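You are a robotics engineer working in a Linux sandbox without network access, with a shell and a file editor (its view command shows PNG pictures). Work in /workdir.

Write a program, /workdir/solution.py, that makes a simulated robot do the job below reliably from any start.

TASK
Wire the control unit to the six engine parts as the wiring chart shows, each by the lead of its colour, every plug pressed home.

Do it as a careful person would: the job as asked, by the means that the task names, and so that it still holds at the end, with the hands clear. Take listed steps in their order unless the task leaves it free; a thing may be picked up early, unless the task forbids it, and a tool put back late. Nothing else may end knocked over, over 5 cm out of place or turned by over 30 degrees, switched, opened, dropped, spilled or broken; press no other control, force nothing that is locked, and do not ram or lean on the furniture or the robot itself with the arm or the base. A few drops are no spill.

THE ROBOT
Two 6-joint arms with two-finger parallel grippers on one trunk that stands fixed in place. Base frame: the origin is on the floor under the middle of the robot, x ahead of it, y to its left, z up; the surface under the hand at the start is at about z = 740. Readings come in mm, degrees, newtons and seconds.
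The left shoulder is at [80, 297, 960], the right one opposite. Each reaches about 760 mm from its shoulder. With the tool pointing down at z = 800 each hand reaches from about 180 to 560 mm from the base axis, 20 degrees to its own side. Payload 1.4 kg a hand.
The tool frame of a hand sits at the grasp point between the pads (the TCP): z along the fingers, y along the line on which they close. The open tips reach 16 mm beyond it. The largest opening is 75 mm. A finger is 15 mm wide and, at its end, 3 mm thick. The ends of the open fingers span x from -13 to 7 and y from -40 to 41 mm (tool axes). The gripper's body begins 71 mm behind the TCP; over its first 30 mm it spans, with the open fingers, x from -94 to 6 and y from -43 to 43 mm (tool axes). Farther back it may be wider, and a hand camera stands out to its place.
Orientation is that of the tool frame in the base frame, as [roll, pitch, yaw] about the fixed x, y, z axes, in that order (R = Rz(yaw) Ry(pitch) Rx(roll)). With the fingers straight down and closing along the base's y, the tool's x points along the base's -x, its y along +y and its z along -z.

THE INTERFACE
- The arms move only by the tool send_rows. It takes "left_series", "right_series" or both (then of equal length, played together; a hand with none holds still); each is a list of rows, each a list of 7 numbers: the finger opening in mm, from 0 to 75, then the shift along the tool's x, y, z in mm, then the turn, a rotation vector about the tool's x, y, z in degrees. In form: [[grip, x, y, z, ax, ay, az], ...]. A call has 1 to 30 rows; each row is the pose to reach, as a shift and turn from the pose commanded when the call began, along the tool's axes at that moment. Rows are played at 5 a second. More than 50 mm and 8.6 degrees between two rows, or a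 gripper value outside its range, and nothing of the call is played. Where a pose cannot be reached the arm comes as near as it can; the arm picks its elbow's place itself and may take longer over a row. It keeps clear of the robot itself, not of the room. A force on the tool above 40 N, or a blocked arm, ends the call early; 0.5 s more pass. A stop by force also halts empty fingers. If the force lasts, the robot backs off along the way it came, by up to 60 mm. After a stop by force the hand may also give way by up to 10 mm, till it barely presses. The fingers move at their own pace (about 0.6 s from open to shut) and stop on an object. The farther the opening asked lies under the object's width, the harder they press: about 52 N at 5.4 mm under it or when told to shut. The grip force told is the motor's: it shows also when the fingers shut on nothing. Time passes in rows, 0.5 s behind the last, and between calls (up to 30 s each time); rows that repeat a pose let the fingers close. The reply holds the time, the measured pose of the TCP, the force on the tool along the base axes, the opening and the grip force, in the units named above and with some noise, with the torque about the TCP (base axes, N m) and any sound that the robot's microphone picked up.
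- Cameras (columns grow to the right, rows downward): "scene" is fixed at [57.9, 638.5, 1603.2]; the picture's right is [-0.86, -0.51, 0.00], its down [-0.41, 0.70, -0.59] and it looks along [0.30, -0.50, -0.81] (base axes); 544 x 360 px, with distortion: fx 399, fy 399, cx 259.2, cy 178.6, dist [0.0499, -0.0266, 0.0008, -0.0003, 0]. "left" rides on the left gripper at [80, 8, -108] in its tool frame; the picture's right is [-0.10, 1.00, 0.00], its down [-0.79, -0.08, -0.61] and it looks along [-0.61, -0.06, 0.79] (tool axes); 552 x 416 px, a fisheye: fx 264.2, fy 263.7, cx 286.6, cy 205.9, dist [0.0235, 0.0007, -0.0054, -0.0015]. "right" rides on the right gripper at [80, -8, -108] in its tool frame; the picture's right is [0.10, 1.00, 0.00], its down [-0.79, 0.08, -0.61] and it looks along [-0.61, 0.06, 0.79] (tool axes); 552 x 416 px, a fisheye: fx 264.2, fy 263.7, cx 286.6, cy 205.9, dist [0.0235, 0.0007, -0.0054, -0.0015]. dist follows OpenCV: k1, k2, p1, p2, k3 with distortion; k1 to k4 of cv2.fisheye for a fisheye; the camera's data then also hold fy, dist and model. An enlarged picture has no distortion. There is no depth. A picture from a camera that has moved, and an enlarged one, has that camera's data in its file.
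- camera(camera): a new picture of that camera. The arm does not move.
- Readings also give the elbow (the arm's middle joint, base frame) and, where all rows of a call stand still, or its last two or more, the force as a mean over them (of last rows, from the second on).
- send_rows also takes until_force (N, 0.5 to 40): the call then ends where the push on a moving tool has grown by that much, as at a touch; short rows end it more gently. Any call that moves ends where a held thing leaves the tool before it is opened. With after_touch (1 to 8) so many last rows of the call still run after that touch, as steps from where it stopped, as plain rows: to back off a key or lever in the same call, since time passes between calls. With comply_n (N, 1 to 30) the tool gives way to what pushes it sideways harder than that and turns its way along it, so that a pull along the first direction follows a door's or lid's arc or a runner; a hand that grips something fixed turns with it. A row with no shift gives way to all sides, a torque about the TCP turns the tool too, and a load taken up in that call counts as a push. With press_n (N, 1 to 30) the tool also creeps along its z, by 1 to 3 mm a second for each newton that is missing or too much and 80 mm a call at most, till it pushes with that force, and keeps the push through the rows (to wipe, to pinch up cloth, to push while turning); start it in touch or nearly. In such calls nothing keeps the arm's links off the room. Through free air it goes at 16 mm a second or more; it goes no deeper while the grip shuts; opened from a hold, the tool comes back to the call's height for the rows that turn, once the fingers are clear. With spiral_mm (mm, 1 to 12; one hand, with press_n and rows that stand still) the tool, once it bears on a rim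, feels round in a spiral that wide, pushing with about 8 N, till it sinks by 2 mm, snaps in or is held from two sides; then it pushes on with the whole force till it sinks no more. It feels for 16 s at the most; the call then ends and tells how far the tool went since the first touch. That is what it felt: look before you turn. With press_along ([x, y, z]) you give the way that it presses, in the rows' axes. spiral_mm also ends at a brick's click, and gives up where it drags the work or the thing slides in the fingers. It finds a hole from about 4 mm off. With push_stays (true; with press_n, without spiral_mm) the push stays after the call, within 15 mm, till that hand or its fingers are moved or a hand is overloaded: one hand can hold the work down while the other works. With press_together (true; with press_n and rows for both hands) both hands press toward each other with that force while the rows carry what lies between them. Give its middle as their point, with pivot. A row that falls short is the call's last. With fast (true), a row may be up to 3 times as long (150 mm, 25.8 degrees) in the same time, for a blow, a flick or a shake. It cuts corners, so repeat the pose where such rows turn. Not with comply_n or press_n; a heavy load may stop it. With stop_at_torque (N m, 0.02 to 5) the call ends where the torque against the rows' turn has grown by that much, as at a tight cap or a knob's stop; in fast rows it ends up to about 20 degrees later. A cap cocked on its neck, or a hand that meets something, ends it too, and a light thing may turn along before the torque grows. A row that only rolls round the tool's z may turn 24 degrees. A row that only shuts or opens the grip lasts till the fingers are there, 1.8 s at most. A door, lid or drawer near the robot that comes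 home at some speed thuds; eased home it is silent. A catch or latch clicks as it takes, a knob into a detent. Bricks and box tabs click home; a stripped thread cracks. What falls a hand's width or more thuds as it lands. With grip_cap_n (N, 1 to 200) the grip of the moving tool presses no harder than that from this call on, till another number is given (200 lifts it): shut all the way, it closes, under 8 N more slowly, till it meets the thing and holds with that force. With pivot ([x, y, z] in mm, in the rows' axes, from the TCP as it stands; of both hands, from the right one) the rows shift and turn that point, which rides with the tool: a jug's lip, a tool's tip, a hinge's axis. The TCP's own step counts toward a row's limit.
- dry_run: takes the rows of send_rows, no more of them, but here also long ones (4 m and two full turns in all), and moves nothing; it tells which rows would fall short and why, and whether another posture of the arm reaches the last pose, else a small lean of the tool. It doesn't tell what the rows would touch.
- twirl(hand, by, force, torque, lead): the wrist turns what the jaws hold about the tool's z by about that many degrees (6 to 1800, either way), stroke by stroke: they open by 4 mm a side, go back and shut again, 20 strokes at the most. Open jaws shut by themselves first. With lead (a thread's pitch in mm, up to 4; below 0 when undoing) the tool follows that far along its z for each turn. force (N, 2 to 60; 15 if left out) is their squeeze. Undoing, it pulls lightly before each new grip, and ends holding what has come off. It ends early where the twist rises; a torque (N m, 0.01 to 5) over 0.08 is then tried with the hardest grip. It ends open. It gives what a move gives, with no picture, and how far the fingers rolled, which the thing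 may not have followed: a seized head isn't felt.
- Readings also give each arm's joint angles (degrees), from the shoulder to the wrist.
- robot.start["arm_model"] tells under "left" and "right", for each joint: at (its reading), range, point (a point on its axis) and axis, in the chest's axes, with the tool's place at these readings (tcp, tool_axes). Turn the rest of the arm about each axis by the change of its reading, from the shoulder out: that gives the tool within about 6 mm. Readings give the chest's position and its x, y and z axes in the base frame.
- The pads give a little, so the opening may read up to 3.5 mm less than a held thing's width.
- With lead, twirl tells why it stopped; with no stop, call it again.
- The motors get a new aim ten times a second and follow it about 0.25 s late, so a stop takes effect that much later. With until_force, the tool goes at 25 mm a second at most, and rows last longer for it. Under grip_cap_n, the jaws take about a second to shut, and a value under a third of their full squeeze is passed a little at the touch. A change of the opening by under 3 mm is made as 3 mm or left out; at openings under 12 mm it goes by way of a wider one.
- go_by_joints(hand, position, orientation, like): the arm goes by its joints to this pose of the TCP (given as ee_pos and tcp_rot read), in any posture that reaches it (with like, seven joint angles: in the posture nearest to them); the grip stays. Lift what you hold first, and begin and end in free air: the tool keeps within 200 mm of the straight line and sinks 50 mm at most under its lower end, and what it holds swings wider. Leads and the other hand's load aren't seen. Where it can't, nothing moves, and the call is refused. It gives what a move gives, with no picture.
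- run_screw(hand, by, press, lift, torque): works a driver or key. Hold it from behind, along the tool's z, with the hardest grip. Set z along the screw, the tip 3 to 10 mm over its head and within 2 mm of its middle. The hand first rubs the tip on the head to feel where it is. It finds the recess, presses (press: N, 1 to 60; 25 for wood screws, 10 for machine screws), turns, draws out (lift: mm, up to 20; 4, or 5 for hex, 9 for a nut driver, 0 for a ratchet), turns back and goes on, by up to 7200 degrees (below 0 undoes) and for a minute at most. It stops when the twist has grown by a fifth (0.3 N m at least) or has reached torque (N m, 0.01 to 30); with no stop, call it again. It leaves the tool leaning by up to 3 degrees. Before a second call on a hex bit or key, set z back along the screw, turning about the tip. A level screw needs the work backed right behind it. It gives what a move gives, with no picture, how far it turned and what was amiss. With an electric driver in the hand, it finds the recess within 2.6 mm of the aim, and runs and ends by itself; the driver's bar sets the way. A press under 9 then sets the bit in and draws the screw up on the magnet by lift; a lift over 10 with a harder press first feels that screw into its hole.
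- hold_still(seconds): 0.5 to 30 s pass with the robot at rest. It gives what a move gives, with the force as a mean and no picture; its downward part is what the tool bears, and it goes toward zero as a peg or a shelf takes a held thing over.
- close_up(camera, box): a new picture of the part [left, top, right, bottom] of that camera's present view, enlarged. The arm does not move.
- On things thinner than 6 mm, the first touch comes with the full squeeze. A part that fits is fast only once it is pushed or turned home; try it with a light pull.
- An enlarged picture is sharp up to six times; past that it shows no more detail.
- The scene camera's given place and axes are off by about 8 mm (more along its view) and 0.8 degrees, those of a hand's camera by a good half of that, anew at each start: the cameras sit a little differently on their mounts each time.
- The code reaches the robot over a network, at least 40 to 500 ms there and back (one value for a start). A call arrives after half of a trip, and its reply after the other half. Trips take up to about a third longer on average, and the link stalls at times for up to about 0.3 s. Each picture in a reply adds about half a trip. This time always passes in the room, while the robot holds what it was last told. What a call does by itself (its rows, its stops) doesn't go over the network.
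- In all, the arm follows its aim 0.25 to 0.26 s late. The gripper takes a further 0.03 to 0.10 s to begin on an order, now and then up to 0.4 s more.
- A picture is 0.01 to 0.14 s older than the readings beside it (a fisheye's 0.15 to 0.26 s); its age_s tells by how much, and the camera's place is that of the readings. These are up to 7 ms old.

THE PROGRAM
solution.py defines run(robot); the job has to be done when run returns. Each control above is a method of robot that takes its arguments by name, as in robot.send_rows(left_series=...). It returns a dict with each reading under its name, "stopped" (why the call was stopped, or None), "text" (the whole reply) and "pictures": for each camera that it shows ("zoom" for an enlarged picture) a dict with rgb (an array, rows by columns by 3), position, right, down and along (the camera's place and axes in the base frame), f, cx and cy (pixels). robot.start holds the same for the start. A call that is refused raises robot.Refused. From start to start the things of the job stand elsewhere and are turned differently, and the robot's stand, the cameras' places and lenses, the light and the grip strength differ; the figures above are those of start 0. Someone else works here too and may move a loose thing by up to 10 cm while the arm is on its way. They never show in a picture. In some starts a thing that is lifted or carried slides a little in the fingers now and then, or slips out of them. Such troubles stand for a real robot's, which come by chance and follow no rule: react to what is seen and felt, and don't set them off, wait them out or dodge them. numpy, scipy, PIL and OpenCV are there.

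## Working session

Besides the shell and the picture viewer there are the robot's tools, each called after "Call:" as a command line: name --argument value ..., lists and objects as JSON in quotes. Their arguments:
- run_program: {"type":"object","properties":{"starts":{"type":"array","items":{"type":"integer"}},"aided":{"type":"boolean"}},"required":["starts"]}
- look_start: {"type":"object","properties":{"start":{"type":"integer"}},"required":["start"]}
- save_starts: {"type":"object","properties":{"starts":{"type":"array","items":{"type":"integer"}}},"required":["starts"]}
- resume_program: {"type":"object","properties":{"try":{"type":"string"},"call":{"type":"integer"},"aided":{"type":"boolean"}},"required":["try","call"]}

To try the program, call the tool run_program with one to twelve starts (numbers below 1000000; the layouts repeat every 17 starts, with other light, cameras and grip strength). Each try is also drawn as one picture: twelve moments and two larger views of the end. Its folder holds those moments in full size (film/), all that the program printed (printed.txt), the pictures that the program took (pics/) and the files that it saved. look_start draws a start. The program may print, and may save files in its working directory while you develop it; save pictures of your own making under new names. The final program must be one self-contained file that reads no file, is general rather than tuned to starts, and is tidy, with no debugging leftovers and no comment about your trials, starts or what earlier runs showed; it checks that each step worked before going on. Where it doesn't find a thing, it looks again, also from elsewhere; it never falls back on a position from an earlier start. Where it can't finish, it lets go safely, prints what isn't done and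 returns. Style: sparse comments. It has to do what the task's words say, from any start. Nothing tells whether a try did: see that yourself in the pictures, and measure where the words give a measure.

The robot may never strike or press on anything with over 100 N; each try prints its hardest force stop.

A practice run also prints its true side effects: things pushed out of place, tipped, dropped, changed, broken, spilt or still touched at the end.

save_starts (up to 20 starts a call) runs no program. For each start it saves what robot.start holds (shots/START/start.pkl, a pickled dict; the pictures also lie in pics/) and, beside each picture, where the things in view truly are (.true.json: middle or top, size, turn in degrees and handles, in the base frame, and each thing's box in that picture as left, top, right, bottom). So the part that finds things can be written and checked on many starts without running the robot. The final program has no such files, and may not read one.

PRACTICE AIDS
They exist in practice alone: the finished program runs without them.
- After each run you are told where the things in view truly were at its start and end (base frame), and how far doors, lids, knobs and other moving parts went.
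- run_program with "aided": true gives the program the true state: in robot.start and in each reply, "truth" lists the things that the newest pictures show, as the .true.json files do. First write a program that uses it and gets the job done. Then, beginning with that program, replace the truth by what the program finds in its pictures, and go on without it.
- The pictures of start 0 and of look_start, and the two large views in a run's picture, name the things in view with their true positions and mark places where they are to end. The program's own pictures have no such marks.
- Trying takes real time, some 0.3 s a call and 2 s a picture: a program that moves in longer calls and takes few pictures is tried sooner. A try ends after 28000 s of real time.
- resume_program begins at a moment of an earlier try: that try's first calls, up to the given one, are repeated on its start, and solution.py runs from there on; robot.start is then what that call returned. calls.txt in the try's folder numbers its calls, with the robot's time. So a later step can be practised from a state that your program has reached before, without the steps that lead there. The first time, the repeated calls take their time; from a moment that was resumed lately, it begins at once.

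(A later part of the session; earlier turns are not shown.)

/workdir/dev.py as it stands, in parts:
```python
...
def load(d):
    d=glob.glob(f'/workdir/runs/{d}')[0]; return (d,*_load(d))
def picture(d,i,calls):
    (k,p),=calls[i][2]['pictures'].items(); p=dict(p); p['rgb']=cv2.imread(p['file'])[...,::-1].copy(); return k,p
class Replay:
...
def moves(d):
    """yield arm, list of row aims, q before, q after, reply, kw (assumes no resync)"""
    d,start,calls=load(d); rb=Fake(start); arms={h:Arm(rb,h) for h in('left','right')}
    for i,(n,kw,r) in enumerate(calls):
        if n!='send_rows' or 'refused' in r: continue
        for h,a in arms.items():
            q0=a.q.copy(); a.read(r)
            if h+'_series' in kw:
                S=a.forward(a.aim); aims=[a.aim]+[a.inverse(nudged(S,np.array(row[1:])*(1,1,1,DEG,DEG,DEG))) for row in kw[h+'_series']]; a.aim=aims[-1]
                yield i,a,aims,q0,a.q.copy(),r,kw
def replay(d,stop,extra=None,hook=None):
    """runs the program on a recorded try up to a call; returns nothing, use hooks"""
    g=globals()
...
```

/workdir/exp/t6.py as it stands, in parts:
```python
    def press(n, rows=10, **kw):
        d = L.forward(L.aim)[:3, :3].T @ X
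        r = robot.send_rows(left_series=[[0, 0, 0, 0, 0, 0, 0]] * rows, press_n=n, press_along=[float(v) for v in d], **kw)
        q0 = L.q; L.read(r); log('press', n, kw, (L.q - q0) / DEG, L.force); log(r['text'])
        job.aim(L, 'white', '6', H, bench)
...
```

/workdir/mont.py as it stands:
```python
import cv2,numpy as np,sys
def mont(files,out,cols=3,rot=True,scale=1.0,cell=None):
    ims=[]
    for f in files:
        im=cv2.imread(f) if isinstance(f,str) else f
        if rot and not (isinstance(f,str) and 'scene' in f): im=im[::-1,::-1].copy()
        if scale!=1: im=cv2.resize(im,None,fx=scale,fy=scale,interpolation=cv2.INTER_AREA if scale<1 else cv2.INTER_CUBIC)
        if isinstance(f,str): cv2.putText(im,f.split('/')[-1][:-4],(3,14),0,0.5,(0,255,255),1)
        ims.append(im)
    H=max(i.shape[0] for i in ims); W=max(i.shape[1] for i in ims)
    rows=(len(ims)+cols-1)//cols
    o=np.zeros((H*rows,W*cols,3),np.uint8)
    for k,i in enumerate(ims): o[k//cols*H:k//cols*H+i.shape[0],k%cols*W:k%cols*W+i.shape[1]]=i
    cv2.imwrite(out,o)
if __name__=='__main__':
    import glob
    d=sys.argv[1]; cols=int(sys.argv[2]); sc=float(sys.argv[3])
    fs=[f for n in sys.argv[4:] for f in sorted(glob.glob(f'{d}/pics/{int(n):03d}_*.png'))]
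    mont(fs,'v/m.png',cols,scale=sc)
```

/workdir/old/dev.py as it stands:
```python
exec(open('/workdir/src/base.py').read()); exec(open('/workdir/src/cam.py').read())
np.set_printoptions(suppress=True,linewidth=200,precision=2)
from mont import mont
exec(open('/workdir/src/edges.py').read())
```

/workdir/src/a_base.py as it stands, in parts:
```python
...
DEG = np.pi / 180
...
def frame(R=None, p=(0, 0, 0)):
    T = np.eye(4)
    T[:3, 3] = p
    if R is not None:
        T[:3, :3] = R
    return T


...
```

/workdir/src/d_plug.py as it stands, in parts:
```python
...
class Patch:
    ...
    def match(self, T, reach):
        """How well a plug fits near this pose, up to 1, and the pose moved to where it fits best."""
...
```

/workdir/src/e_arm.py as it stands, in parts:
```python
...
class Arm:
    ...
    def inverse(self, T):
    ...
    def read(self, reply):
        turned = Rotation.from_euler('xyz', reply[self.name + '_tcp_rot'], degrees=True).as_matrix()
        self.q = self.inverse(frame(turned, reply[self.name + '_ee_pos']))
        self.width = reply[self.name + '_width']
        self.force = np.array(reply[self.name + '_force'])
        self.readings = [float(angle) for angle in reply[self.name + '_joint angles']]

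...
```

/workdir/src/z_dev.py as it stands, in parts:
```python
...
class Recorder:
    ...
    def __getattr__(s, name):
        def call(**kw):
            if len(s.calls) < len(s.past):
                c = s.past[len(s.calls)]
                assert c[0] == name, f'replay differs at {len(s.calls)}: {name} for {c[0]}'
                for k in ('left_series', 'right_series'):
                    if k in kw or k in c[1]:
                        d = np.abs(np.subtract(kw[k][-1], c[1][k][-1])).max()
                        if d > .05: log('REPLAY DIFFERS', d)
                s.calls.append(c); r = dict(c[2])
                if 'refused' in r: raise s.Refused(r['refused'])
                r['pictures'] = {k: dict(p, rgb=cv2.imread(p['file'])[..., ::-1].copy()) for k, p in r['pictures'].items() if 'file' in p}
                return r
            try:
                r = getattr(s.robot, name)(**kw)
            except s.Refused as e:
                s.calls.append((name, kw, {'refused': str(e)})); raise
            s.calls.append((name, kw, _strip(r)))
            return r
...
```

```bash
cd /workdir; d=runs/016_start0; awk -F'[][]' '$2>=30 && $2<=110' $d/out.txt | grep -v "blobs" | cut -c1-150
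```

```text
[30] order (white red blue yellow orange green)
[33] inspect white ((0.73 0.99) (0.73 0.67)) [429.72 316.08 744.4 ] [ -0.08   0.19 -75.07]
[34] inspect white ((0.72 0.99) (0.79 0.44)) [384.84 304.21 745.31] [ -0.01   0.11 -75.1 ]
[34] PLAN white [383.63 304.27 747.  ] -75.1 left (31 False 0) 6 0.93
[36] inspect white ((0.65 0.91) (0.35 0.35)) [384.92 303.76 745.5 ] [ -0.01  -0.2  -75.09]
[38] inspect white ((0.58 0.85) (0.33 0.23)) [385.09 303.92 745.27] [  0.01  -0.49 -74.9 ]
[39] down [-0.8  -4.23 -1.45 -0.76  0.06  0.15] [-1.3 -0.9  2.7]
[40] grip 18.9
[42] held 0.3 0.97 [ 6.91 -0.32 -1.45 -0.28 -1.16  0.26]
[44] sight 0.86 [-1.92 -2.45  0.96 -0.12  3.12 -0.02]
[45] held 0.69 0.99 [ 0.31 -0.05 -0.04 -0.04  0.11 -0.15]
[45] bench 0.9 [-0.09 -1.27  0.95 -0.06 -0.08  0.01]
[45] nose [-45.73   2.65  -1.05  -0.03   0.29   0.04] [-0.2  1.7  0.7]
[47] held 0.71 0.76 [ 0.58 -0.08 -0.25 -0.1  -0.4  -0.07]
[47] bench 0.82 [ 0.97  2.55 -0.5  -0.13 -0.03  0.04]
[47] nose [-23.91  -1.53   0.61  -0.02  -0.43  -0.17] [-3.3  1.8  0.3]
[49] held 0.68 0.91 [-0.67  0.01  0.31 -0.01  0.27 -0.11]
[49] bench 0.78 [ 0.7   0.23  0.42 -0.1  -0.11  0.08]
[49] nose [-13.15  -0.98  -0.3   -0.17   0.34  -0.18] [0.  0.2 0.3]
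[51] held 0.67 0.94 [ 0.08  0.01 -0.03  0.07 -0.1   0.02]
[51] bench 0.72 [-0.04 -0.17 -0.2  -0.15 -0.08  0.13]
[51] nose [-4.09 -0.34  0.6  -0.01  0.14 -0.02] [-2.6  1.1  0. ]
[53] press 5 [ 6.17 -1.14  2.12] [-4.6  0.8 -0.6] None
[54] held 0.66 0.84 [ 0.85 -0.1  -0.43 -0.08 -0.31 -0.  ]
[54] bench 0.71 [ 0.41  0.58  1.   -0.13  0.11 -0.05]
[54] nose [ 6.02 -1.82  1.4  -0.54 -1.46  0.33] [-4.6  0.8 -0.6]
[55] press 3 [-2.1  -0.62 -1.49] [-2.1  0.9 -0.1] None
[57] held 0.7 1.0 [-0.7   0.1   0.3   0.01  0.5   0.16]
[57] bench 0.84 [-1.8  -3.17 -0.02 -0.16 -0.08  0.04]
[57] nose [-20.51   6.13  -3.54   0.43   0.91   0.34] [ 4.4 -2.6 -1.1]
[59] held 0.67 0.98 [-0.24  0.    0.17 -0.09 -0.1  -0.1 ]
[59] bench 0.78 [ 1.09  2.25 -0.87 -0.02 -0.1   0.04]
[59] nose [-11.16  -0.91   1.34   0.07   0.02   0.29] [-1.8  2.3  0.6]
[61] held 0.67 0.91 [ 0.25 -0.01 -0.12  0.04 -0.06  0.08]
[61] bench 0.73 [ 0.27  0.07  0.01 -0.09 -0.06  0.11]
[61] nose [-4.27 -0.14  0.22  0.03 -0.04  0.02] [-3.   1.1  0.7]
[63] press 5 [ 4.68 -0.06  2.1 ] [-3.5  1.  -1.8] None
[64] held 0.65 0.83 [ 0.76 -0.09 -0.38 -0.04 -0.32 -0.06]
[64] bench 0.71 [ 0.24  0.91  0.96 -0.18  0.13 -0.05]
[64] nose [ 6.28 -0.68  0.49 -0.02 -1.36  0.47] [-3.5  1.  -1.8]
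[65] TROUBLE the left arm stopped short: stopped in row 11 (left hand): the arm was blocked; the commanded pose is now the measured one
[71] sync [ 0.09 -0.    0.   -0.    0.12  0.09] 0, 0.0, 1.0]]
[73] inspect white ((0.7 0.98) (0.67 0.38)) [439.5  290.97 744.87] [ 0.06 -0.07 47.22]
[76] inspect white ((0.67 0.6) (0.49 0.33)) [429.34  40.04 747.67] [ -0.09   0.21 -20.22]
[76] PLAN white [429.84  40.03 747.  ] -20.22 left (31 False 0) 6 0.2
[78] inspect white ((0.66 0.56) (0.38 0.18)) [431.9   39.83 747.29] [  0.07   0.21 -19.03]
[80] inspect white ((0.71 0.58) (0.35 0.26)) [430.95  40.56 748.54] [  0.04  -0.35 -17.82]
[81] down [ 0.01 -0.18  1.18  0.11 -0.01 -0.36] [-0.6  1.2  1.5]
[82] grip 19.2
[84] held 0.63 0.75 [-6.6   0.11  1.98  0.06  0.54 -0.03]
[86] sight 0.85 [-0.7  -1.73  0.57 -0.07  2.58 -0.08]
[87] held 0.63 0.87 [ 0.24 -0.02 -0.03  0.02 -0.02  0.08]
[87] bench 0.86 [ 0.37 -0.8   0.62 -0.04 -0.05  0.04]
[87] nose [-45.69   4.41  -1.57   0.15   0.3   -0.08] [0.3 0.5 1.3]
[89] held 0.59 0.73 [-0.11  0.04  0.07  0.13  0.    0.11]
[89] bench 0.82 [ 1.24  2.49 -0.31 -0.09 -0.15  0.09]
[89] nose [-26.21  -1.75  -0.13   0.3    0.4    0.23] [-2.8  2.   0. ]
[91] held 0.56 0.85 [-0.09  0.02  0.06  0.03 -0.06  0.04]
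[91] bench 0.8 [ 0.12 -0.02  0.09 -0.1  -0.04  0.12]
[91] nose [-13.6    0.44   0.01   0.01   0.33  -0.04] [-3.7  1.7  0.7]
[93] held 0.55 0.84 [ 0.02  0.01 -0.    0.03  0.03  0.18]
[93] bench 0.78 [-0.06  0.33  0.04 -0.1   0.01  0.04]
[93] nose [-4.8  -0.67  0.12 -0.03  0.26  0.08] [-3.7  1.8  0.6]
[95] press 5 [3.29 0.83 1.4 ] [-3.3 -0.5  0.8] None
[96] held 0.57 0.83 [-0.02 -0.02 -0.07  0.03  0.19  0.24]
[96] bench 0.71 [-0.23  0.51  1.45 -0.15  0.35 -0.09]
[96] nose [ 3.72 -0.62 -0.46 -0.1  -0.25  0.68] [-3.3 -0.5  0.8]
[97] press 28.0 [ 4.77 -0.75 -0.58] [ 3.2 -1.7 -1. ] None
[98] held 0.52 0.82 [ 0.12  0.   -0.03  0.15  0.23  0.31]
[98] bench 0.67 [-0.3  -1.92 -0.76 -0.2   0.02  0.13]
[98] nose [ 9.07  0.63 -0.02 -0.29 -1.    0.98] [ 3.2 -1.7 -1. ]
[99] press 3 [-0.2 -0.4 -0.4] [0.3 0.3 0.2] None
[101] held 0.46 0.63 [ 0.21 -0.05 -0.18  0.32  0.51  0.18]
[101] bench 0.57 [-1.5  -1.62  0.34 -0.23 -0.08  0.08]
[101] nose [ 8.34  0.21  0.26 -1.33 -4.37  1.08] [14.  -6.7 -8.9]
[103] held 0.46 0.63 [ 0.17 -0.04 -0.08  0.25  0.02  0.01]
[103] bench 0.68 [-0.4  -0.43 -0.12 -0.19  0.07  0.03]
[103] nose [ 8.92  0.68  0.05 -0.91 -3.55  1.02] [  7.4  -1.4 -11.2]
[105] held 0.48 0.66 [ 0.09 -0.01 -0.01  0.24 -0.04 -0.04]
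[105] bench 0.7 [ 0.4  -0.14 -0.29 -0.19  0.06  0.08]
[105] nose [ 9.01  0.65 -0.05 -0.83 -2.69  0.97] [ 5.4  0.5 -8.2]
[107] press 5 [ 3.4   3.13 -0.1 ] [-2.7  0.1 -1.1] None
[108] held 0.5 0.7 [ 0.07 -0.03 -0.01  0.04 -0.01 -0.01]
[108] bench 0.59 [ 1.17 -1.98  0.84 -0.14  0.17  0.17]
[108] nose [11.53  6.24 -0.87 -0.79 -2.11  1.26] [-2.7  0.1 -1.1]
[109] press 3 [-1.39 -0.11 -0.7 ] [-2.7  2.6 -0.7] None
```

View /workdir/runs/016_start0/film.png

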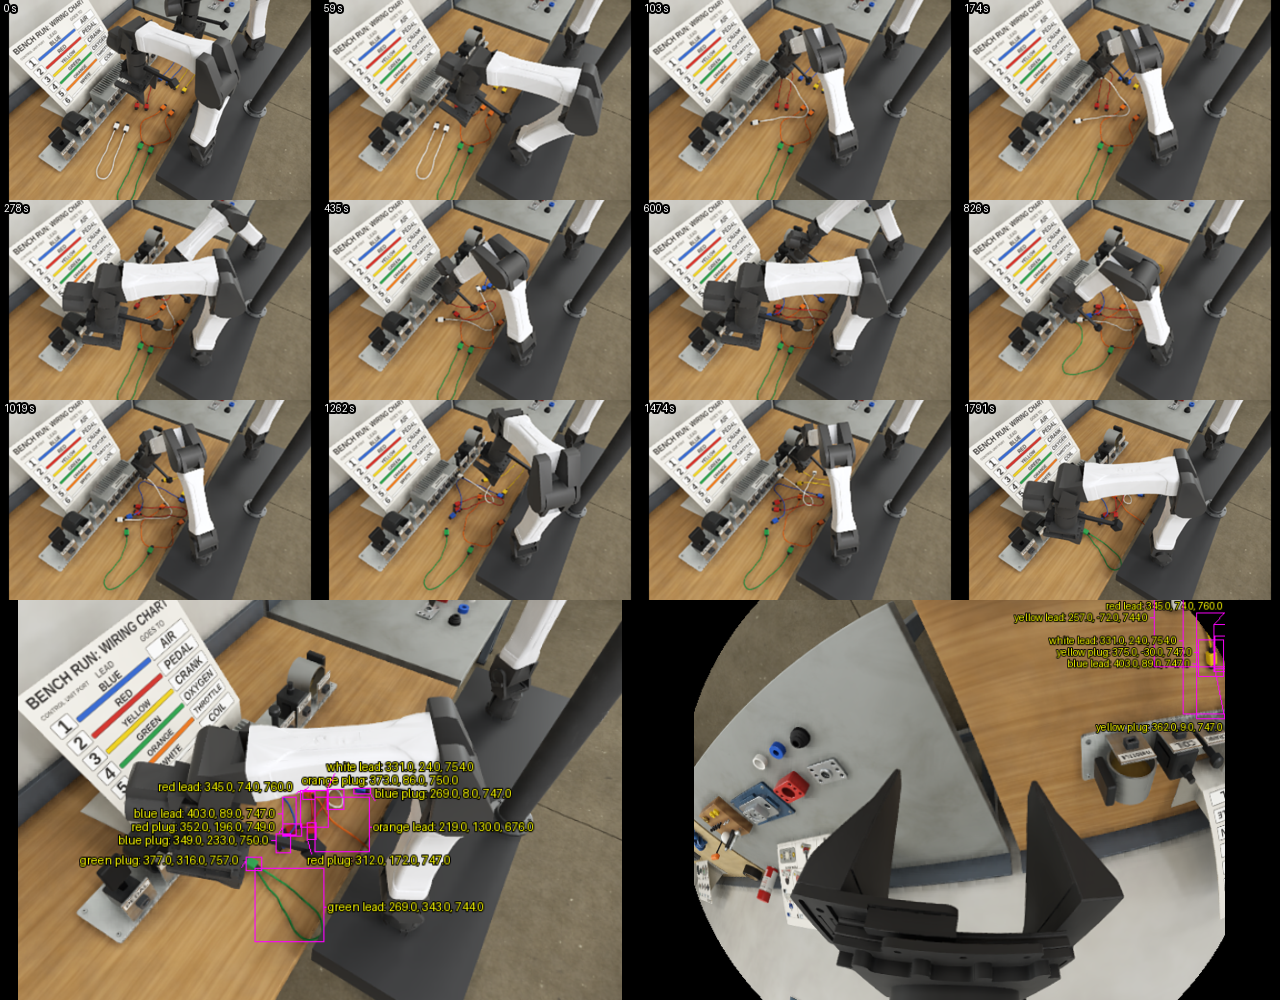

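```bash
cd /workdir; python3 - <<'E'
from dev import *
d,s,c=load('016_start0')
for i,(n,kw,r) in enumerate(c):
    if r.get('heard') or r.get('stopped') or 'heard' in r.get('text',''): print(i+1,n,r.get('heard'),r.get('stopped'),r.get('time_s'), len(kw.get('left_series',kw.get('right_series',[]))))
for i in (62,64,96,310,312,696):
    n,kw,r=c[i]; print(i+1,r['time_s'],c[i-2][2].get('time_s'),{k:v for k,v in r.items() if 'force' in k})
    print(np.array(kw.get('left_series',kw.get('right_series')))[:,1:].round(0).tolist())
import re
L=open(d+'/out.txt').read().split('\n')
ids=[int(re.match(r'\[(\d+)\]',l).group(1)) for l in L if ' press 5' in l]
ims=[]
for i in ids[:24]:
    im=cv2.imread(c[i][2]['pictures']['zoom']['file'])[::-1,::-1][60:440,90:470].copy()
    t=[l for l in L if l.startswith(f'[{i+1}] nose')][0]
    cv2.putText(im,f'{i+1} '+' '.join(t.split('[')[2].split()[:3]),(3,18),0,.6,(0,255,255),2); ims.append(im)
mont(ims,'v/m.png',6,rot=False,scale=.7)
E
```

```text
65 send_rows snap stopped in row 11 (left hand): the arm was blocked; the commanded pose is now the measured one 119.2 22
66 send_rows pop None 122.5 13
313 send_rows None stopped in row 8 (left hand): the arm was blocked; the commanded pose is now the measured one 536.8 22
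697 send_rows snap None 1119.0 22
63 115.7 None {'left_force': [-3.5, 1.0, -1.8], 'left_gripper_force': 51.9, 'right_force': [0.8, -0.4, 0.2], 'right_gripper_force': 0.0}
[[-9.0, -2.0, -2.0, 0.0, -2.0, -1.0], [-16.0, -3.0, -2.0, 0.0, -4.0, -1.0], [-24.0, -3.0, -2.0, 0.0, -5.0, -2.0], [-32.0, -4.0, -2.0, 1.0, -6.0, -3.0], [-39.0, -4.0, -3.0, 1.0, -8.0, -3.0], [-39.0, -4.0, -3.0, 1.0, -8.0, -3.0]]
65 119.2 115.7 {'left_force': [-1.7, 1.3, -4.2], 'left_gripper_force': 51.6, 'right_force': [0.4, -0.2, -0.5], 'right_gripper_force': 0.1}
[[-20.0, -2.0, 1.0, 0.0, -4.0, -2.0], [-50.0, -4.0, 1.0, 1.0, -9.0, -5.0], [-79.0, -4.0, -2.0, 1.0, -15.0, -7.0], [-109.0, -4.0, -8.0, 1.0, -20.0, -10.0], [-138.0, -1.0, -15.0, 1.0, -25.0, -14.0], [-166.0, 3.0, -24.0, 2.0, -31.0, -17.0], [-194.0, 8.0, -36.0, 2.0, -36.0, -20.0], [-194.0, 8.0, -36.0, 2.0, -36.0, -20.0], [-194.0, 8.0, -36.0, 2.0, -36.0, -20.0], [-194.0, 8.0, -36.0, 2.0, -36.0, -20.0], [-163.0, 2.0, -23.0, 2.0, -30.0, -16.0], [-131.0, -2.0, -13.0, 1.0, -24.0, -13.0], [-99.0, -4.0, -5.0, 1.0, -18.0, -9.0], [-65.0, -4.0, -1.0, 1.0, -12.0, -6.0], [-32.0, -3.0, 1.0, 0.0, -6.0, -3.0], [1.0, 1.0, 0.0, -0.0, 0.0, -0.0], [33.0, 6.0, -4.0, -1.0, 6.0, 3.0], [40.0, 7.0, -5.0, -1.0, 8.0, 3.0], [47.0, 8.0, -6.0, -1.0, 9.0, 4.0], [47.0, 8.0, -6.0, -1.0, 9.0, 4.0], [40.0, 7.0, -5.0, -1.0, 8.0, 3.0], [33.0, 6.0, -4.0, -1.0, 6.0, 3.0]]
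97 173.5 167.7 {'left_force': [3.2, -1.7, -1.0], 'left_gripper_force': 51.9, 'right_force': [-0.1, -0.2, 0.3], 'right_gripper_force': 0.0}
[[-19.0, -1.0, 1.0, 0.0, -3.0, -2.0], [-46.0, -2.0, 1.0, 1.0, -8.0, -4.0], [-73.0, -3.0, -1.0, 1.0, -13.0, -7.0], [-100.0, -3.0, -5.0, 1.0, -18.0, -9.0], [-127.0, -1.0, -11.0, 1.0, -23.0, -12.0], [-153.0, 2.0, -18.0, 2.0, -28.0, -15.0], [-179.0, 6.0, -28.0, 2.0, -33.0, -17.0], [-179.0, 6.0, -28.0, 2.0, -33.0, -17.0], [-179.0, 6.0, -28.0, 2.0, -33.0, -17.0], [-179.0, 6.0, -28.0, 2.0, -33.0, -17.0], [-149.0, 2.0, -17.0, 2.0, -27.0, -14.0], [-119.0, -1.0, -9.0, 1.0, -22.0, -11.0], [-88.0, -3.0, -3.0, 1.0, -16.0, -8.0], [-57.0, -3.0, 0.0, 1.0, -11.0, -5.0], [-26.0, -1.0, 1.0, 0.0, -5.0, -2.0], [4.0, 2.0, 0.0, -0.0, 1.0, 0.0], [34.0, 6.0, -4.0, -1.0, 7.0, 3.0], [41.0, 7.0, -5.0, -1.0, 8.0, 3.0], [49.0, 9.0, -7.0, -1.0, 9.0, 4.0], [49.0, 9.0, -7.0, -1.0, 9.0, 4.0], [41.0, 7.0, -5.0, -1.0, 8.0, 3.0], [34.0, 6.0, -4.0, -1.0, 7.0, 3.0]]
311 533.8 None {'left_force': [-5.0, 0.7, -0.1], 'left_gripper_force': 52.4, 'right_force': [1.0, -0.4, 0.4], 'right_gripper_force': 0.0}
[[-9.0, -3.0, -2.0, 1.0, -2.0, -0.0], [-18.0, -3.0, -3.0, 1.0, -4.0, -1.0], [-27.0, -3.0, -3.0, 1.0, -6.0, -1.0], [-36.0, -4.0, -4.0, 1.0, -8.0, -1.0], [-45.0, -4.0, -6.0, 1.0, -10.0, -1.0], [-45.0, -4.0, -6.0, 1.0, -10.0, -1.0]]
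313 536.8 533.8 {'left_force': [-4.1, 0.9, -0.8], 'left_gripper_force': 52.0, 'right_force': [0.6, 0.4, 0.2], 'right_gripper_force': 0.0}
[[-23.0, -1.0, -0.0, 0.0, -5.0, -1.0], [-55.0, -2.0, -4.0, 0.0, -11.0, -1.0], [-87.0, -3.0, -10.0, 0.0, -18.0, -2.0], [-119.0, -3.0, -20.0, 1.0, -24.0, -2.0], [-149.0, -2.0, -33.0, 1.0, -31.0, -3.0], [-179.0, -2.0, -49.0, 1.0, -37.0, -4.0], [-207.0, -1.0, -68.0, 1.0, -44.0, -5.0], [-207.0, -1.0, -68.0, 1.0, -44.0, -5.0], [-207.0, -1.0, -68.0, 1.0, -44.0, -5.0], [-207.0, -1.0, -68.0, 1.0, -44.0, -5.0], [-175.0, -2.0, -47.0, 1.0, -36.0, -4.0], [-141.0, -3.0, -29.0, 1.0, -29.0, -3.0], [-105.0, -3.0, -15.0, 1.0, -22.0, -2.0], [-69.0, -2.0, -6.0, 0.0, -14.0, -1.0], [-32.0, -1.0, -1.0, 0.0, -7.0, -1.0], [4.0, -0.0, 0.0, -0.0, 1.0, -0.0], [40.0, 1.0, -3.0, -0.0, 8.0, 0.0], [49.0, 2.0, -4.0, -0.0, 10.0, 0.0], [58.0, 2.0, -6.0, -0.0, 12.0, 1.0], [58.0, 2.0, -6.0, -0.0, 12.0, 1.0], [49.0, 2.0, -4.0, -0.0, 10.0, 0.0], [40.0, 1.0, -3.0, -0.0, 8.0, 0.0]]
697 1119.0 1113.2 {'left_force': [0.4, 0.1, -0.4], 'left_gripper_force': 0.1, 'right_force': [-1.8, 0.6, 1.2], 'right_gripper_force': 52.1}
[[-19.0, -1.0, 4.0, -0.0, -3.0, 2.0], [-45.0, -0.0, 5.0, -0.0, -8.0, 4.0], [-71.0, -1.0, 4.0, -1.0, -12.0, 7.0], [-98.0, -3.0, 2.0, -1.0, -17.0, 10.0], [-124.0, -6.0, -1.0, -1.0, -22.0, 13.0], [-149.0, -10.0, -6.0, -0.0, -26.0, 16.0], [-174.0, -16.0, -13.0, -0.0, -30.0, 19.0], [-174.0, -16.0, -13.0, -0.0, -30.0, 19.0], [-174.0, -16.0, -13.0, -0.0, -30.0, 19.0], [-174.0, -16.0, -13.0, -0.0, -30.0, 19.0], [-146.0, -10.0, -5.0, -1.0, -25.0, 15.0], [-116.0, -5.0, 0.0, -1.0, -20.0, 12.0], [-86.0, -2.0, 3.0, -1.0, -15.0, 9.0], [-56.0, -1.0, 5.0, -0.0, -10.0, 5.0], [-26.0, -1.0, 4.0, -0.0, -5.0, 2.0], [3.0, -3.0, 1.0, 0.0, 1.0, -0.0], [32.0, -6.0, -4.0, 1.0, 6.0, -3.0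], [39.0, -7.0, -5.0, 1.0, 8.0, -4.0], [46.0, -8.0, -7.0, 1.0, 9.0, -4.0], [46.0, -8.0, -7.0, 1.0, 9.0, -4.0], [39.0, -7.0, -5.0, 1.0, 8.0, -4.0], [32.0, -6.0, -4.0, 1.0, 6.0, -3.0]]
```

View /workdir/v/m.png

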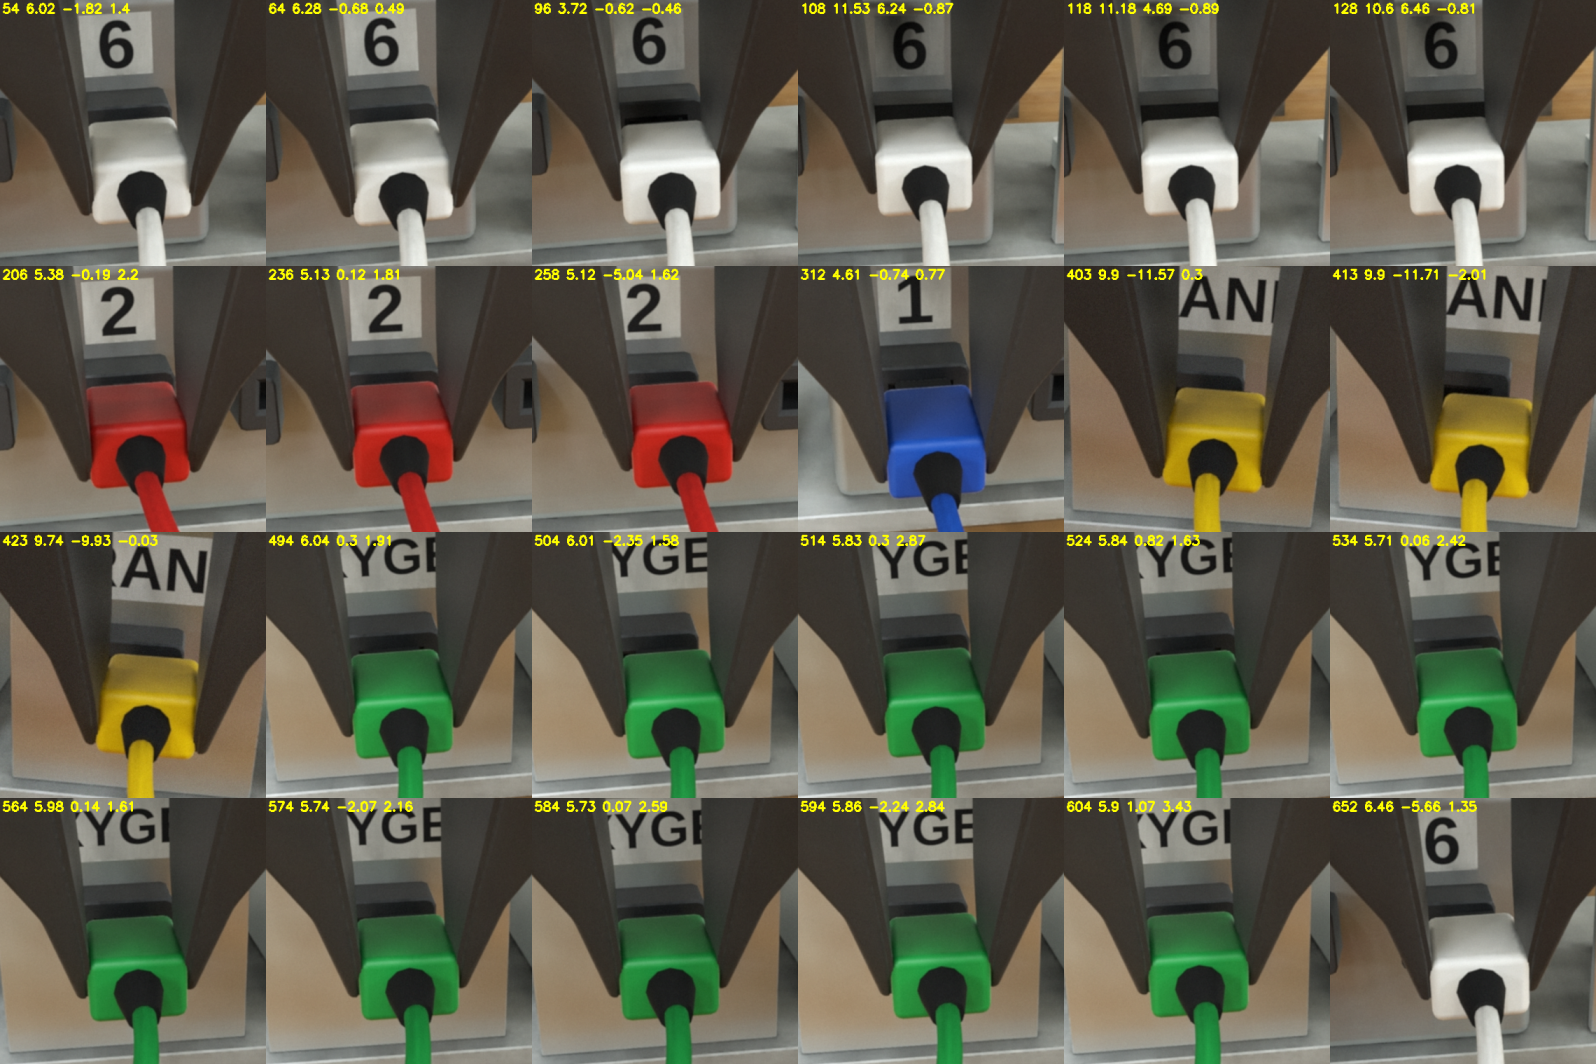

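```bash
cd /workdir; d=runs/016_start0; awk -F'[][]' '($2>=482 && $2<=505) || ($2>=392 && $2<=414) || ($2>=686 && $2<=700)' $d/out.txt | grep -v "blobs" | cut -c1-130; python3 - <<'E'
from dev import *
d,s,c=load('016_start0')
mont([c[i-1][2]['pictures']['zoom']['file'] for i in (489,491,494,400,403,693,696,698,98,101,108,134)],'v/m.png',4,scale=.72)
E
```

```text
[393] sight 0.81 [-2.06  2.37 -0.07  0.03  3.42  0.18]
[394] held 0.56 0.85 [-0.71  0.09  0.35 -0.33  0.65  0.54]
[394] bench 0.81 [-0.6   2.38 -0.05  0.01 -0.08 -0.04]
[394] nose [-44.24  -1.25  -1.18  -0.28   0.38   0.44] [-0.1  0.4  1. ]
[396] held 0.57 0.84 [ 0.09  0.04 -0.02  0.15 -0.22  0.29]
[396] bench 0.0 [ 0.  0. -0. -0.  0. -0.]
[396] nose [-19.44  -8.76  -1.68  -0.44  -0.06  -0.16] [-3.6 -1.7 -0.4]
[398] held 0.6 0.88 [-0.02  0.02  0.08  0.21 -0.22 -0.09]
[398] bench 0.0 [ 0.  0.  0.  0.  0. -0.]
[398] nose [-8.25 -9.39 -0.99 -0.11  0.04 -0.61] [-3.8 -1.6  0.2]
[400] held 0.56 0.87 [ 0.1   0.02 -0.03 -0.29 -0.04  0.16]
[400] bench 0.0 [-0.  0. -0.  0. -0. -0.]
[400] nose [-5.93  0.35 -0.85 -0.73  0.03  0.85] [-2.1 -2.8  0.5]
[402] press 5 [ 4.41 -4.53  0.46] [-7.6 -1.3  1.9] None
[403] held 0.57 0.81 [ 0.04 -0.01 -0.03  0.18  0.09 -0.11]
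[403] bench 0.0 [-0.  0. -0. -0. -0. -0.]
[403] nose [  9.9  -11.57   0.3   -0.14  -0.19  -1.51] [-7.6 -1.3  1.9]
[404] press 3 [-1.54 -0.68 -1.72] [-2.3  1.   1.4] None
[406] held 0.57 0.83 [-0.04 -0.02 -0.04  0.    0.07 -0.01]
[406] bench 0.0 [-0.  0.  0. -0.  0. -0.]
[406] nose [-20.09  -0.06  -0.71   0.01   0.1   -0.02] [ 3.   2.5 -0.4]
[408] held 0.58 0.88 [-0.08  0.04  0.1   0.   -0.16  0.04]
[408] bench 0.0 [-0.  0. -0.  0. -0. -0.]
[408] nose [-6.79 -6.15 -0.23 -0.13 -0.01 -0.38] [-2.7 -1.9  0.1]
[410] held 0.56 0.87 [ 0.19 -0.04 -0.07 -0.17 -0.06 -0.23]
[410] bench 0.0 [-0.  0. -0. -0.  0. -0.]
[410] nose [-4.42  0.27 -0.48 -0.47 -0.06  0.1 ] [-2.3 -3.3  0.7]
[412] press 5 [ 5.49 -4.84 -0.76] [-7.2 -1.2  0.5] None
[413] held 0.56 0.81 [ 0.06  0.05 -0.07  0.2   0.01  0.24]
[413] bench 0.0 [ 0.  0.  0. -0.  0. -0.]
[413] nose [  9.9  -11.71  -2.01  -0.5   -0.29  -0.5 ] [-7.2 -1.2  0.5]
[414] press 3 [-1.28 -2.85 -2.27] [-1.3  2.7  0.5] None
[482] held 0.55 0.94 [ 5.72 -0.46 -3.33  0.24 -2.76 -0.35]
[484] sight 0.84 [-1.39 -0.46 -1.07  0.13  3.1  -0.33]
[485] held 0.65 1.0 [-0.08  0.02  0.14  0.18 -0.04 -0.31]
[485] bench 0.8 [ 0.23  0.1  -0.5   0.04 -0.09  0.03]
[485] nose [-46.79  -0.33  -0.59   0.06   0.06  -0.41] [-2.1  0.6  1.1]
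[487] held 0.66 0.84 [ 0.03 -0.02  0.06 -0.19 -0.48  0.1 ]
[487] bench 0.72 [ 0.06 -0.27 -0.14  0.05 -0.09 -0.  ]
[487] nose [-24.28   0.22   0.57  -0.14  -0.5   -0.01] [-3.5  1.3  0. ]
[489] held 0.65 0.98 [-0.23  0.06  0.11 -0.2   0.2   0.21]
[489] bench 0.0 [ 0. -0. -0. -0.  0.  0.]
[489] nose [-11.92  -0.09   1.44  -0.34   0.02   0.2 ] [-2.1  0.7  0.1]
[491] held 0.67 0.99 [ 0.15  0.01 -0.04 -0.11 -0.24  0.08]
[491] bench 0.0 [ 0.  0.  0.  0. -0. -0.]
[491] nose [-4.51  0.54 -0.    0.08 -0.12 -0.04] [-2.4  0.9 -0.4]
[493] press 5 [5.33 0.32 1.84] [-3.6  0.5 -0.5] None
[494] held 0.66 0.84 [ 0.16  0.03 -0.05 -0.14 -0.24  0.14]
[494] bench 0.0 [ 0.  0.  0.  0.  0. -0.]
[494] nose [ 6.04  0.3   1.91  0.02 -1.35 -0.05] [-3.6  0.5 -0.5]
[495] press 3 [-1.88 -0.21 -1.01] [-2.2  0.6  0.8] None
[497] held 0.65 0.86 [-0.27  0.    0.11 -0.01  0.22  0.01]
[497] bench 0.0 [ 0. -0.  0.  0. -0.  0.]
[497] nose [-17.58   2.08   0.91   0.28  -0.16   0.5 ] [ 2.3 -0.6 -0.8]
[499] held 0.66 0.94 [-0.05 -0.    0.03  0.06  0.02  0.08]
[499] bench 0.0 [ 0. -0. -0. -0. -0.  0.]
[499] nose [-9.9  -2.31  0.49 -0.27  0.08 -0.44] [-2.3 -0.3  0.5]
[501] held 0.67 0.98 [ 0.22 -0.02 -0.1  -0.02 -0.1   0.04]
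[501] bench 0.0 [ 0. -0.  0. -0. -0. -0.]
[501] nose [-3.94 -0.93 -0.15  0.15  0.18  0.02] [-2.1  0.6 -0.8]
[503] press 5 [ 4.74 -0.69  1.54] [-6.7 -0.4 -1.8] None
[504] held 0.67 0.84 [ 0.16  0.   -0.11 -0.04 -0.12  0.15]
[504] bench 0.0 [ 0. -0.  0. -0. -0.  0.]
[504] nose [ 6.01 -2.35  1.58 -0.52 -0.92 -0.45] [-6.7 -0.4 -1.8]
[505] press 3 [-1.48 -0.21 -0.61] [-2.6 -0.5  1.1] None
[686] sight 0.79 [ 0.62 -0.12  0.51  0.18  3.52 -0.07]
[687] held 0.64 0.74 [ 1.84  0.31 -0.53 -0.08 -0.67 -0.04]
[687] bench 0.89 [ 0.83  0.45  0.35  0.15 -0.01 -0.06]
[687] nose [-42.45  -0.57  -1.69  -0.06  -0.46  -0.23] [-1.2 -0.4  0.6]
[689] held 0.62 0.61 [-0.17 -0.08  0.05 -0.14  0.12 -0.1 ]
[689] bench 0.85 [ 0.35 -0.57 -0.22  0.12 -0.   -0.04]
[689] nose [-24.57  -1.51  -1.25  -0.41  -0.07  -0.4 ] [-2.8 -2.9 -0.1]
[691] held 0.59 0.64 [ 2.71  0.04 -1.12  0.01 -0.77 -0.06]
[691] bench 0.84 [ 0.35 -0.1  -0.27  0.09  0.01 -0.02]
[691] nose [-9.73 -1.67 -2.31 -0.19 -0.3  -0.27] [-4.3 -2.6 -0.5]
[693] held 0.64 0.73 [-2.76 -0.04  1.27 -0.13  0.7   0.05]
[693] bench 0.88 [ 0.    0.08 -0.03  0.14 -0.04 -0.02]
[693] nose [-6.65 -1.18 -0.21 -0.2   1.03  0.12] [-1.9 -1.5  0.6]
[695] press 5 [ 4.53 -2.07  0.2 ] [-8.8 -2.6  1.7] None
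[696] held 0.57 0.69 [-0.08  0.05  0.02 -0.14  0.08  0.12]
[696] bench 0.84 [ 2.03 -2.38  0.11  0.06 -0.01 -0.08]
[696] nose [ 4.17 -0.42 -0.3  -0.03 -0.08 -0.02] [-8.8 -2.6  1.7]
[697] press 28.0 [ 6.06  1.71 -0.64] [-1.8  0.6  1.2] snap
[698] held 0.57 0.7 [-0.22 -0.08  0.04  0.09  0.14 -0.23]
[698] bench 0.84 [-1.75  1.58 -0.41 -0.03 -0.1  -0.18]
[698] nose [11.91 -0.37 -0.25  0.96 -0.46 -0.57] [-1.8  0.6  1.2]
[700] SEATED 6Traceback (most recent call last):
  File "<stdin>", line 3, in <module>
KeyError: 'zoom'
```

View /workdir/v/m.png

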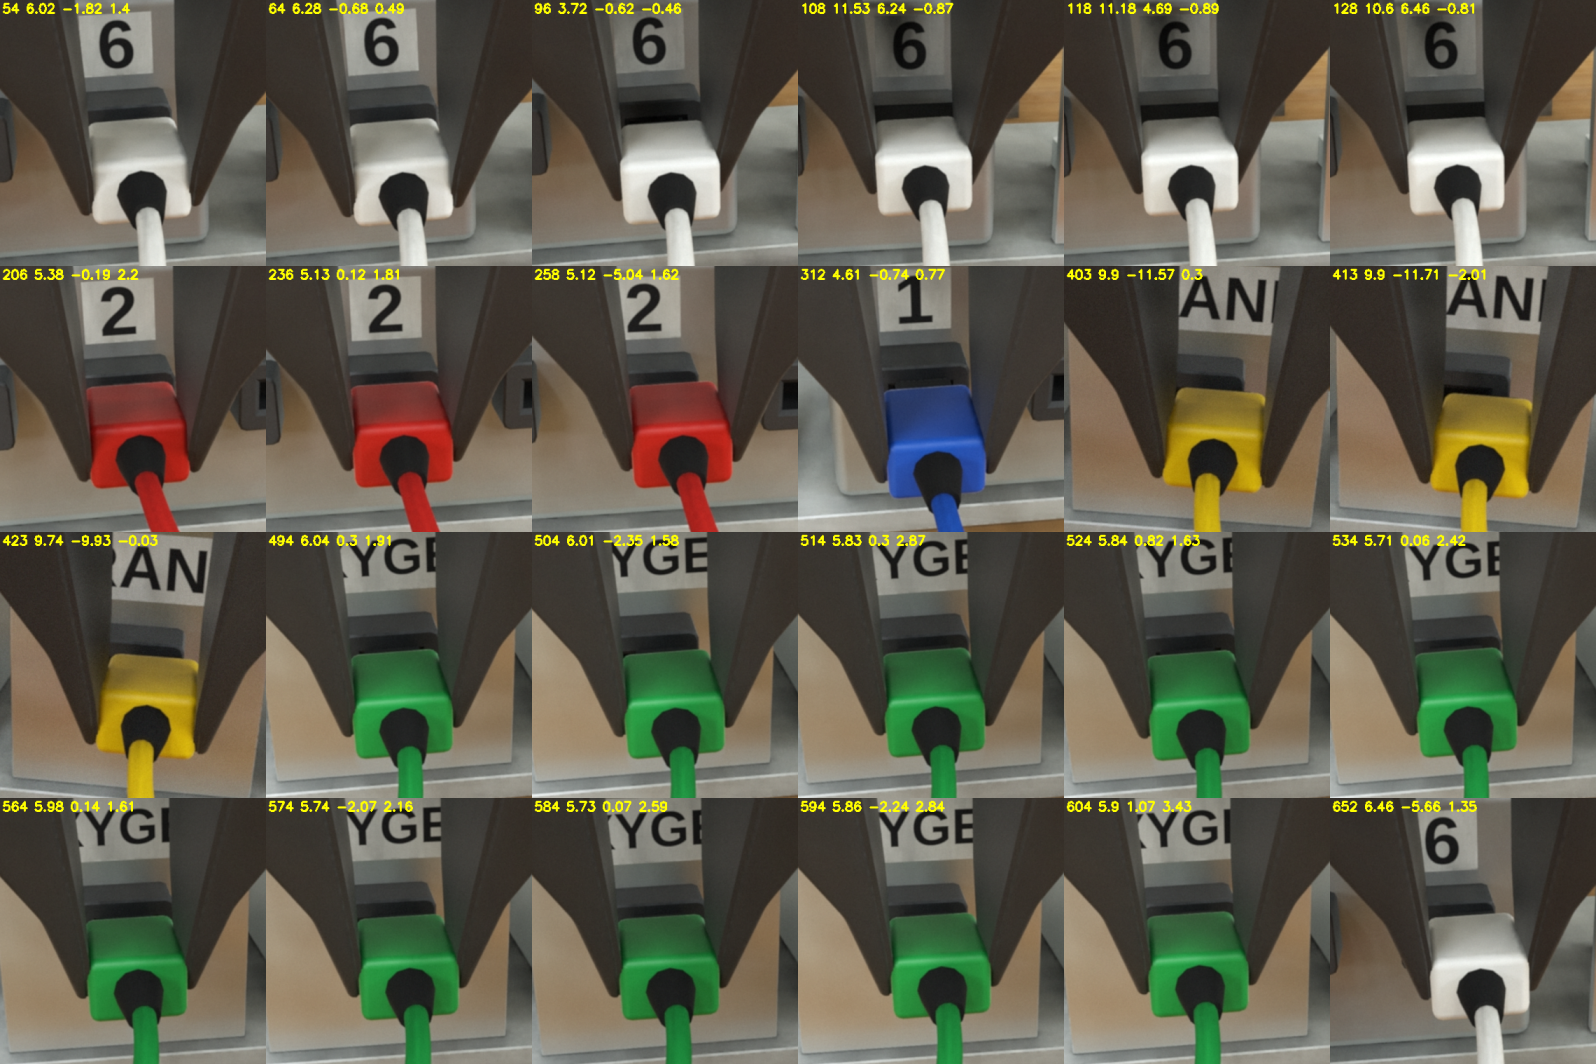

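```bash
cd /workdir; python3 - <<'E'
s=open('dev.py').read()
s=s.replace("""        if n!='send_rows' or 'refused' in r: continue
        for h,a in arms.items():
            q0=a.q.copy(); a.read(r)
""","""        if n=='go_by_joints' and 'refused' not in r:
            a=arms[kw['hand']]; a.aim=a.inverse(frame(Rotation.from_euler('xyz',kw['orientation'],degrees=True).as_matrix(),kw['position'])); a.read(r)
        if n!='send_rows' or 'refused' in r: continue
        for h,a in arms.items():
            q0=a.q.copy(); a.read(r)
""").replace("""                yield i,a,aims,q0,a.q.copy(),r,kw
""","""                yield i,a,aims,q0,a.q.copy(),r,kw
                if r['stopped']: a.aim=a.q.copy()
""")
open('dev.py','w').write(s)
E
python3 - <<'E'
from dev import *
for i,a,aims,q0,q1,r,kw in moves('016_start0'):
    if 384<=i+1<=416 or 486<=i+1<=503:
        print(i+1,a.name[0],len(aims)-1,'aim moved',(aims[-1]-aims[0])/DEG,'moved',(q1-q0)/DEG,'lag',(aims[-1]-q1)/DEG)
E
```

```text
384 r 15 aim moved [-16.73  15.19  32.99 -68.76 -17.8  -66.5 ] moved [-15.88  14.5   31.4  -67.57 -17.74 -65.33] lag [ 0.95 -0.37  0.44 -0.21 -0.46  0.4 ]
386 r 5 aim moved [ 1.27  3.75  2.52 -6.26  0.08  1.57] moved [ 0.75  3.95  2.12 -6.06 -0.08  0.96] lag [ 1.47 -0.57  0.84 -0.41 -0.31  1.01]
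388 r 6 aim moved [ 0.38  2.87  1.1  -4.05  0.94  0.12] moved [ 0.19  2.66  1.15 -3.83  0.14  0.08] lag [ 1.66 -0.36  0.79 -0.62  0.49  1.05]
389 r 4 aim moved [-0.  0.  0.  0. -0. -0.] moved [ 0.2   0.03  0.05 -0.21  0.18  0.01] lag [ 1.46 -0.39  0.75 -0.42  0.31  1.04]
390 r 7 aim moved [ 0.   -8.54 -2.79  9.56 -0.    0.  ] moved [ 0.06 -6.79 -1.68  8.56  0.09 -0.05] lag [ 1.41 -2.14 -0.36  0.58  0.22  1.08]
392 r 14 aim moved [  1.39  10.18 -15.7   15.16  24.88  48.03] moved [  1.47   8.55 -16.77  15.68  24.87  48.16] lag [ 1.32 -0.51  0.71  0.06  0.23  0.95]
395 r 8 aim moved [-3.24  2.75 -5.43  1.57 -1.09 -2.4 ] moved [-2.78  2.64 -4.25  0.99 -0.38 -1.99] lag [ 0.87 -0.4  -0.47  0.65 -0.48  0.55]
397 r 6 aim moved [-0.9   1.77 -3.3   1.49 -0.31 -0.58] moved [-1.09  1.56 -3.01  1.44 -0.56 -0.59] lag [ 1.06 -0.19 -0.75  0.7  -0.24  0.56]
399 r 5 aim moved [ 0.93  1.34 -2.48  1.15 -0.28 -0.75] moved [ 0.75  1.32 -2.41  1.11  0.   -0.64] lag [ 1.24 -0.18 -0.83  0.74 -0.52  0.44]
401 r 4 aim moved [-2.09  0.63 -1.17  0.28 -0.36  1.05] moved [-1.57  0.85 -1.64  0.57 -0.25  0.56] lag [ 0.71 -0.4  -0.35  0.45 -0.63  0.93]
402 r 6 aim moved [-1.67 -0.08 -0.7  -6.04  3.48 -0.87] moved [-0.68  0.05 -0.12 -0.2   0.13 -0.51] lag [-0.28 -0.52 -0.94 -5.39  2.72  0.57]
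404 r 3 aim moved [ 0.28  0.52  0.94  5.39 -2.72 -0.57] moved [-0.19  0.11  0.07  0.18 -0.74 -0.37] lag [ 0.19 -0.11 -0.07 -0.18  0.74  0.37]
405 r 7 aim moved [ 4.84 -5.03  6.16 -2.06  0.96  3.03] moved [ 3.56 -3.16  5.41 -1.91  1.25  2.3 ] lag [ 1.47 -1.99  0.67 -0.33  0.45  1.11]
407 r 5 aim moved [-2.33  3.02 -3.54  1.73 -1.14 -2.11] moved [-1.7   1.24 -2.26  0.73 -0.44 -1.29] lag [ 0.85 -0.21 -0.61  0.68 -0.26  0.29]
409 r 4 aim moved [ 0.94  0.95 -1.72  0.73 -0.29 -0.33] moved [ 0.46  1.04 -1.81  0.79  0.01 -0.29] lag [ 1.32 -0.3  -0.52  0.62 -0.56  0.25]
411 r 3 aim moved [-1.85  0.57 -1.05  0.2  -0.44 -0.61] moved [-1.44  0.7  -1.05  0.22 -0.56 -0.93] lag [ 0.91 -0.43 -0.52  0.6  -0.44  0.57]
412 r 6 aim moved [-1.88 -0.05 -0.55 -6.2   3.29 -0.52] moved [-0.72  0.27 -0.14 -0.5   0.35 -0.48] lag [-0.25 -0.75 -0.93 -5.1   2.51  0.53]
414 r 3 aim moved [ 0.25  0.75  0.93  5.1  -2.51 -0.53] moved [-0.41  0.18  0.02  0.47 -0.69 -0.31] lag [ 0.41 -0.18 -0.02 -0.47  0.69  0.31]
415 r 7 aim moved [ 4.86 -5.21  5.75 -1.27  1.05  4.16] moved [ 3.92 -3.36  5.24 -1.9   1.35  3.17] lag [ 1.36 -2.04  0.49  0.16  0.39  1.29]
486 l 11 aim moved [-0.12  3.77 -6.35  2.55 -0.05 -0.44] moved [-0.21  3.69 -5.71  1.92 -0.23 -0.46] lag [-0.25  0.56 -0.59  0.53 -0.34 -0.39]
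488 l 7 aim moved [-0.24  2.33 -3.76  1.89 -0.25 -0.02] moved [-0.18  2.15 -3.76  1.92 -0.09 -0.15] lag [-0.3   0.75 -0.59  0.51 -0.5  -0.26]
490 l 4 aim moved [-0.14  1.38 -1.96  0.43 -0.14  0.96] moved [-0.17  1.5  -1.97  0.55 -0.41  0.38] lag [-0.27  0.62 -0.58  0.38 -0.23  0.32]
492 l 5 aim moved [-0.08  0.96 -1.64  0.92 -0.11 -0.76] moved [-0.12  1.04 -1.63  0.88 -0.02 -0.01] lag [-0.23  0.54 -0.59  0.42 -0.32 -0.42]
493 l 6 aim moved [ 0.18 -1.17 -0.89 -7.59  0.5   0.41] moved [ 0.01 -0.01 -0.04 -1.25  0.01  0.07] lag [-0.06 -0.62 -1.44 -5.91  0.18 -0.08]
495 l 3 aim moved [ 0.06  0.62  1.44  5.91 -0.18  0.08] moved [-0.03  0.02  0.11  0.27 -0.03 -0.02] lag [ 0.03 -0.02 -0.11 -0.27  0.03  0.02]
496 l 6 aim moved [ 0.4  -4.35  5.81 -0.88 -0.35 -0.22] moved [ 0.21 -3.39  4.99 -1.01 -0.41 -0.16] lag [ 0.23 -0.98  0.71 -0.14  0.1  -0.05]
498 l 4 aim moved [-0.64  3.05 -3.44  1.45  1.54  0.76] moved [-0.25  1.47 -2.29  1.06  0.89  0.4 ] lag [-0.16  0.6  -0.43  0.26  0.75  0.31]
500 l 3 aim moved [ 0.    1.03 -1.56  0.49 -1.49 -0.77] moved [-0.13  1.15 -1.76  0.79 -0.66 -0.29] lag [-0.03  0.48 -0.24 -0.04 -0.08 -0.17]
502 l 3 aim moved [ 0.53  0.82 -1.35  0.68  1.55  0.82] moved [ 0.29  0.93 -1.46  0.66  0.92  0.26] lag [ 0.21  0.36 -0.13 -0.02  0.55  0.39]
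503 l 6 aim moved [-0.26 -0.99 -1.35 -7.16 -0.38 -0.39] moved [-0.13  0.02 -0.09 -1.04  0.03  0.13] lag [ 0.08 -0.65 -1.39 -6.14  0.14 -0.13]
```

```bash
cd /workdir; cat > t16.py <<'E'
from dev import *
import matplotlib; matplotlib.use('Agg'); import matplotlib.pyplot as plt
fig,ax=plt.subplots(6,2,figsize=(16,11))
for i,a,aims,q0,q1,r,kw in moves(sys.argv[1]):
    if r['stopped'] or len(aims)<3: continue
    lag=(aims[-1]-q1)/DEG
    if np.abs(lag).max()>3: continue
    A=np.array(aims); 
    for j in range(6):
        d=np.diff(A[:,j]); nz=np.nonzero(np.abs(d)>1e-5)[0]
        if not len(nz): continue
        s=np.sign(d[nz[-1]]); k=len(d)
        while k>0 and d[k-1]*s>=-1e-5: k-=1
        run=(A[-1,j]-A[k,j])/DEG
        if abs(run)>1.6: ax[j,int(a.side<0)].plot(i,lag[j],('r' if s>0 else 'b')+('.' if abs(d[nz[-1]])<1.3*DEG else 'x'),ms=4)
for x in ax.ravel(): x.grid()
plt.tight_layout(); plt.savefig('v/m.png',dpi=90)
E
python3 t16.py 016_start0
```

```text
Traceback (most recent call last):
  File "/workdir/t16.py", line 2, in <module>
    import matplotlib; matplotlib.use('Agg'); import matplotlib.pyplot as plt
    ^^^^^^^^^^^^^^^^^
ModuleNotFoundError: No module named 'matplotlib'
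```

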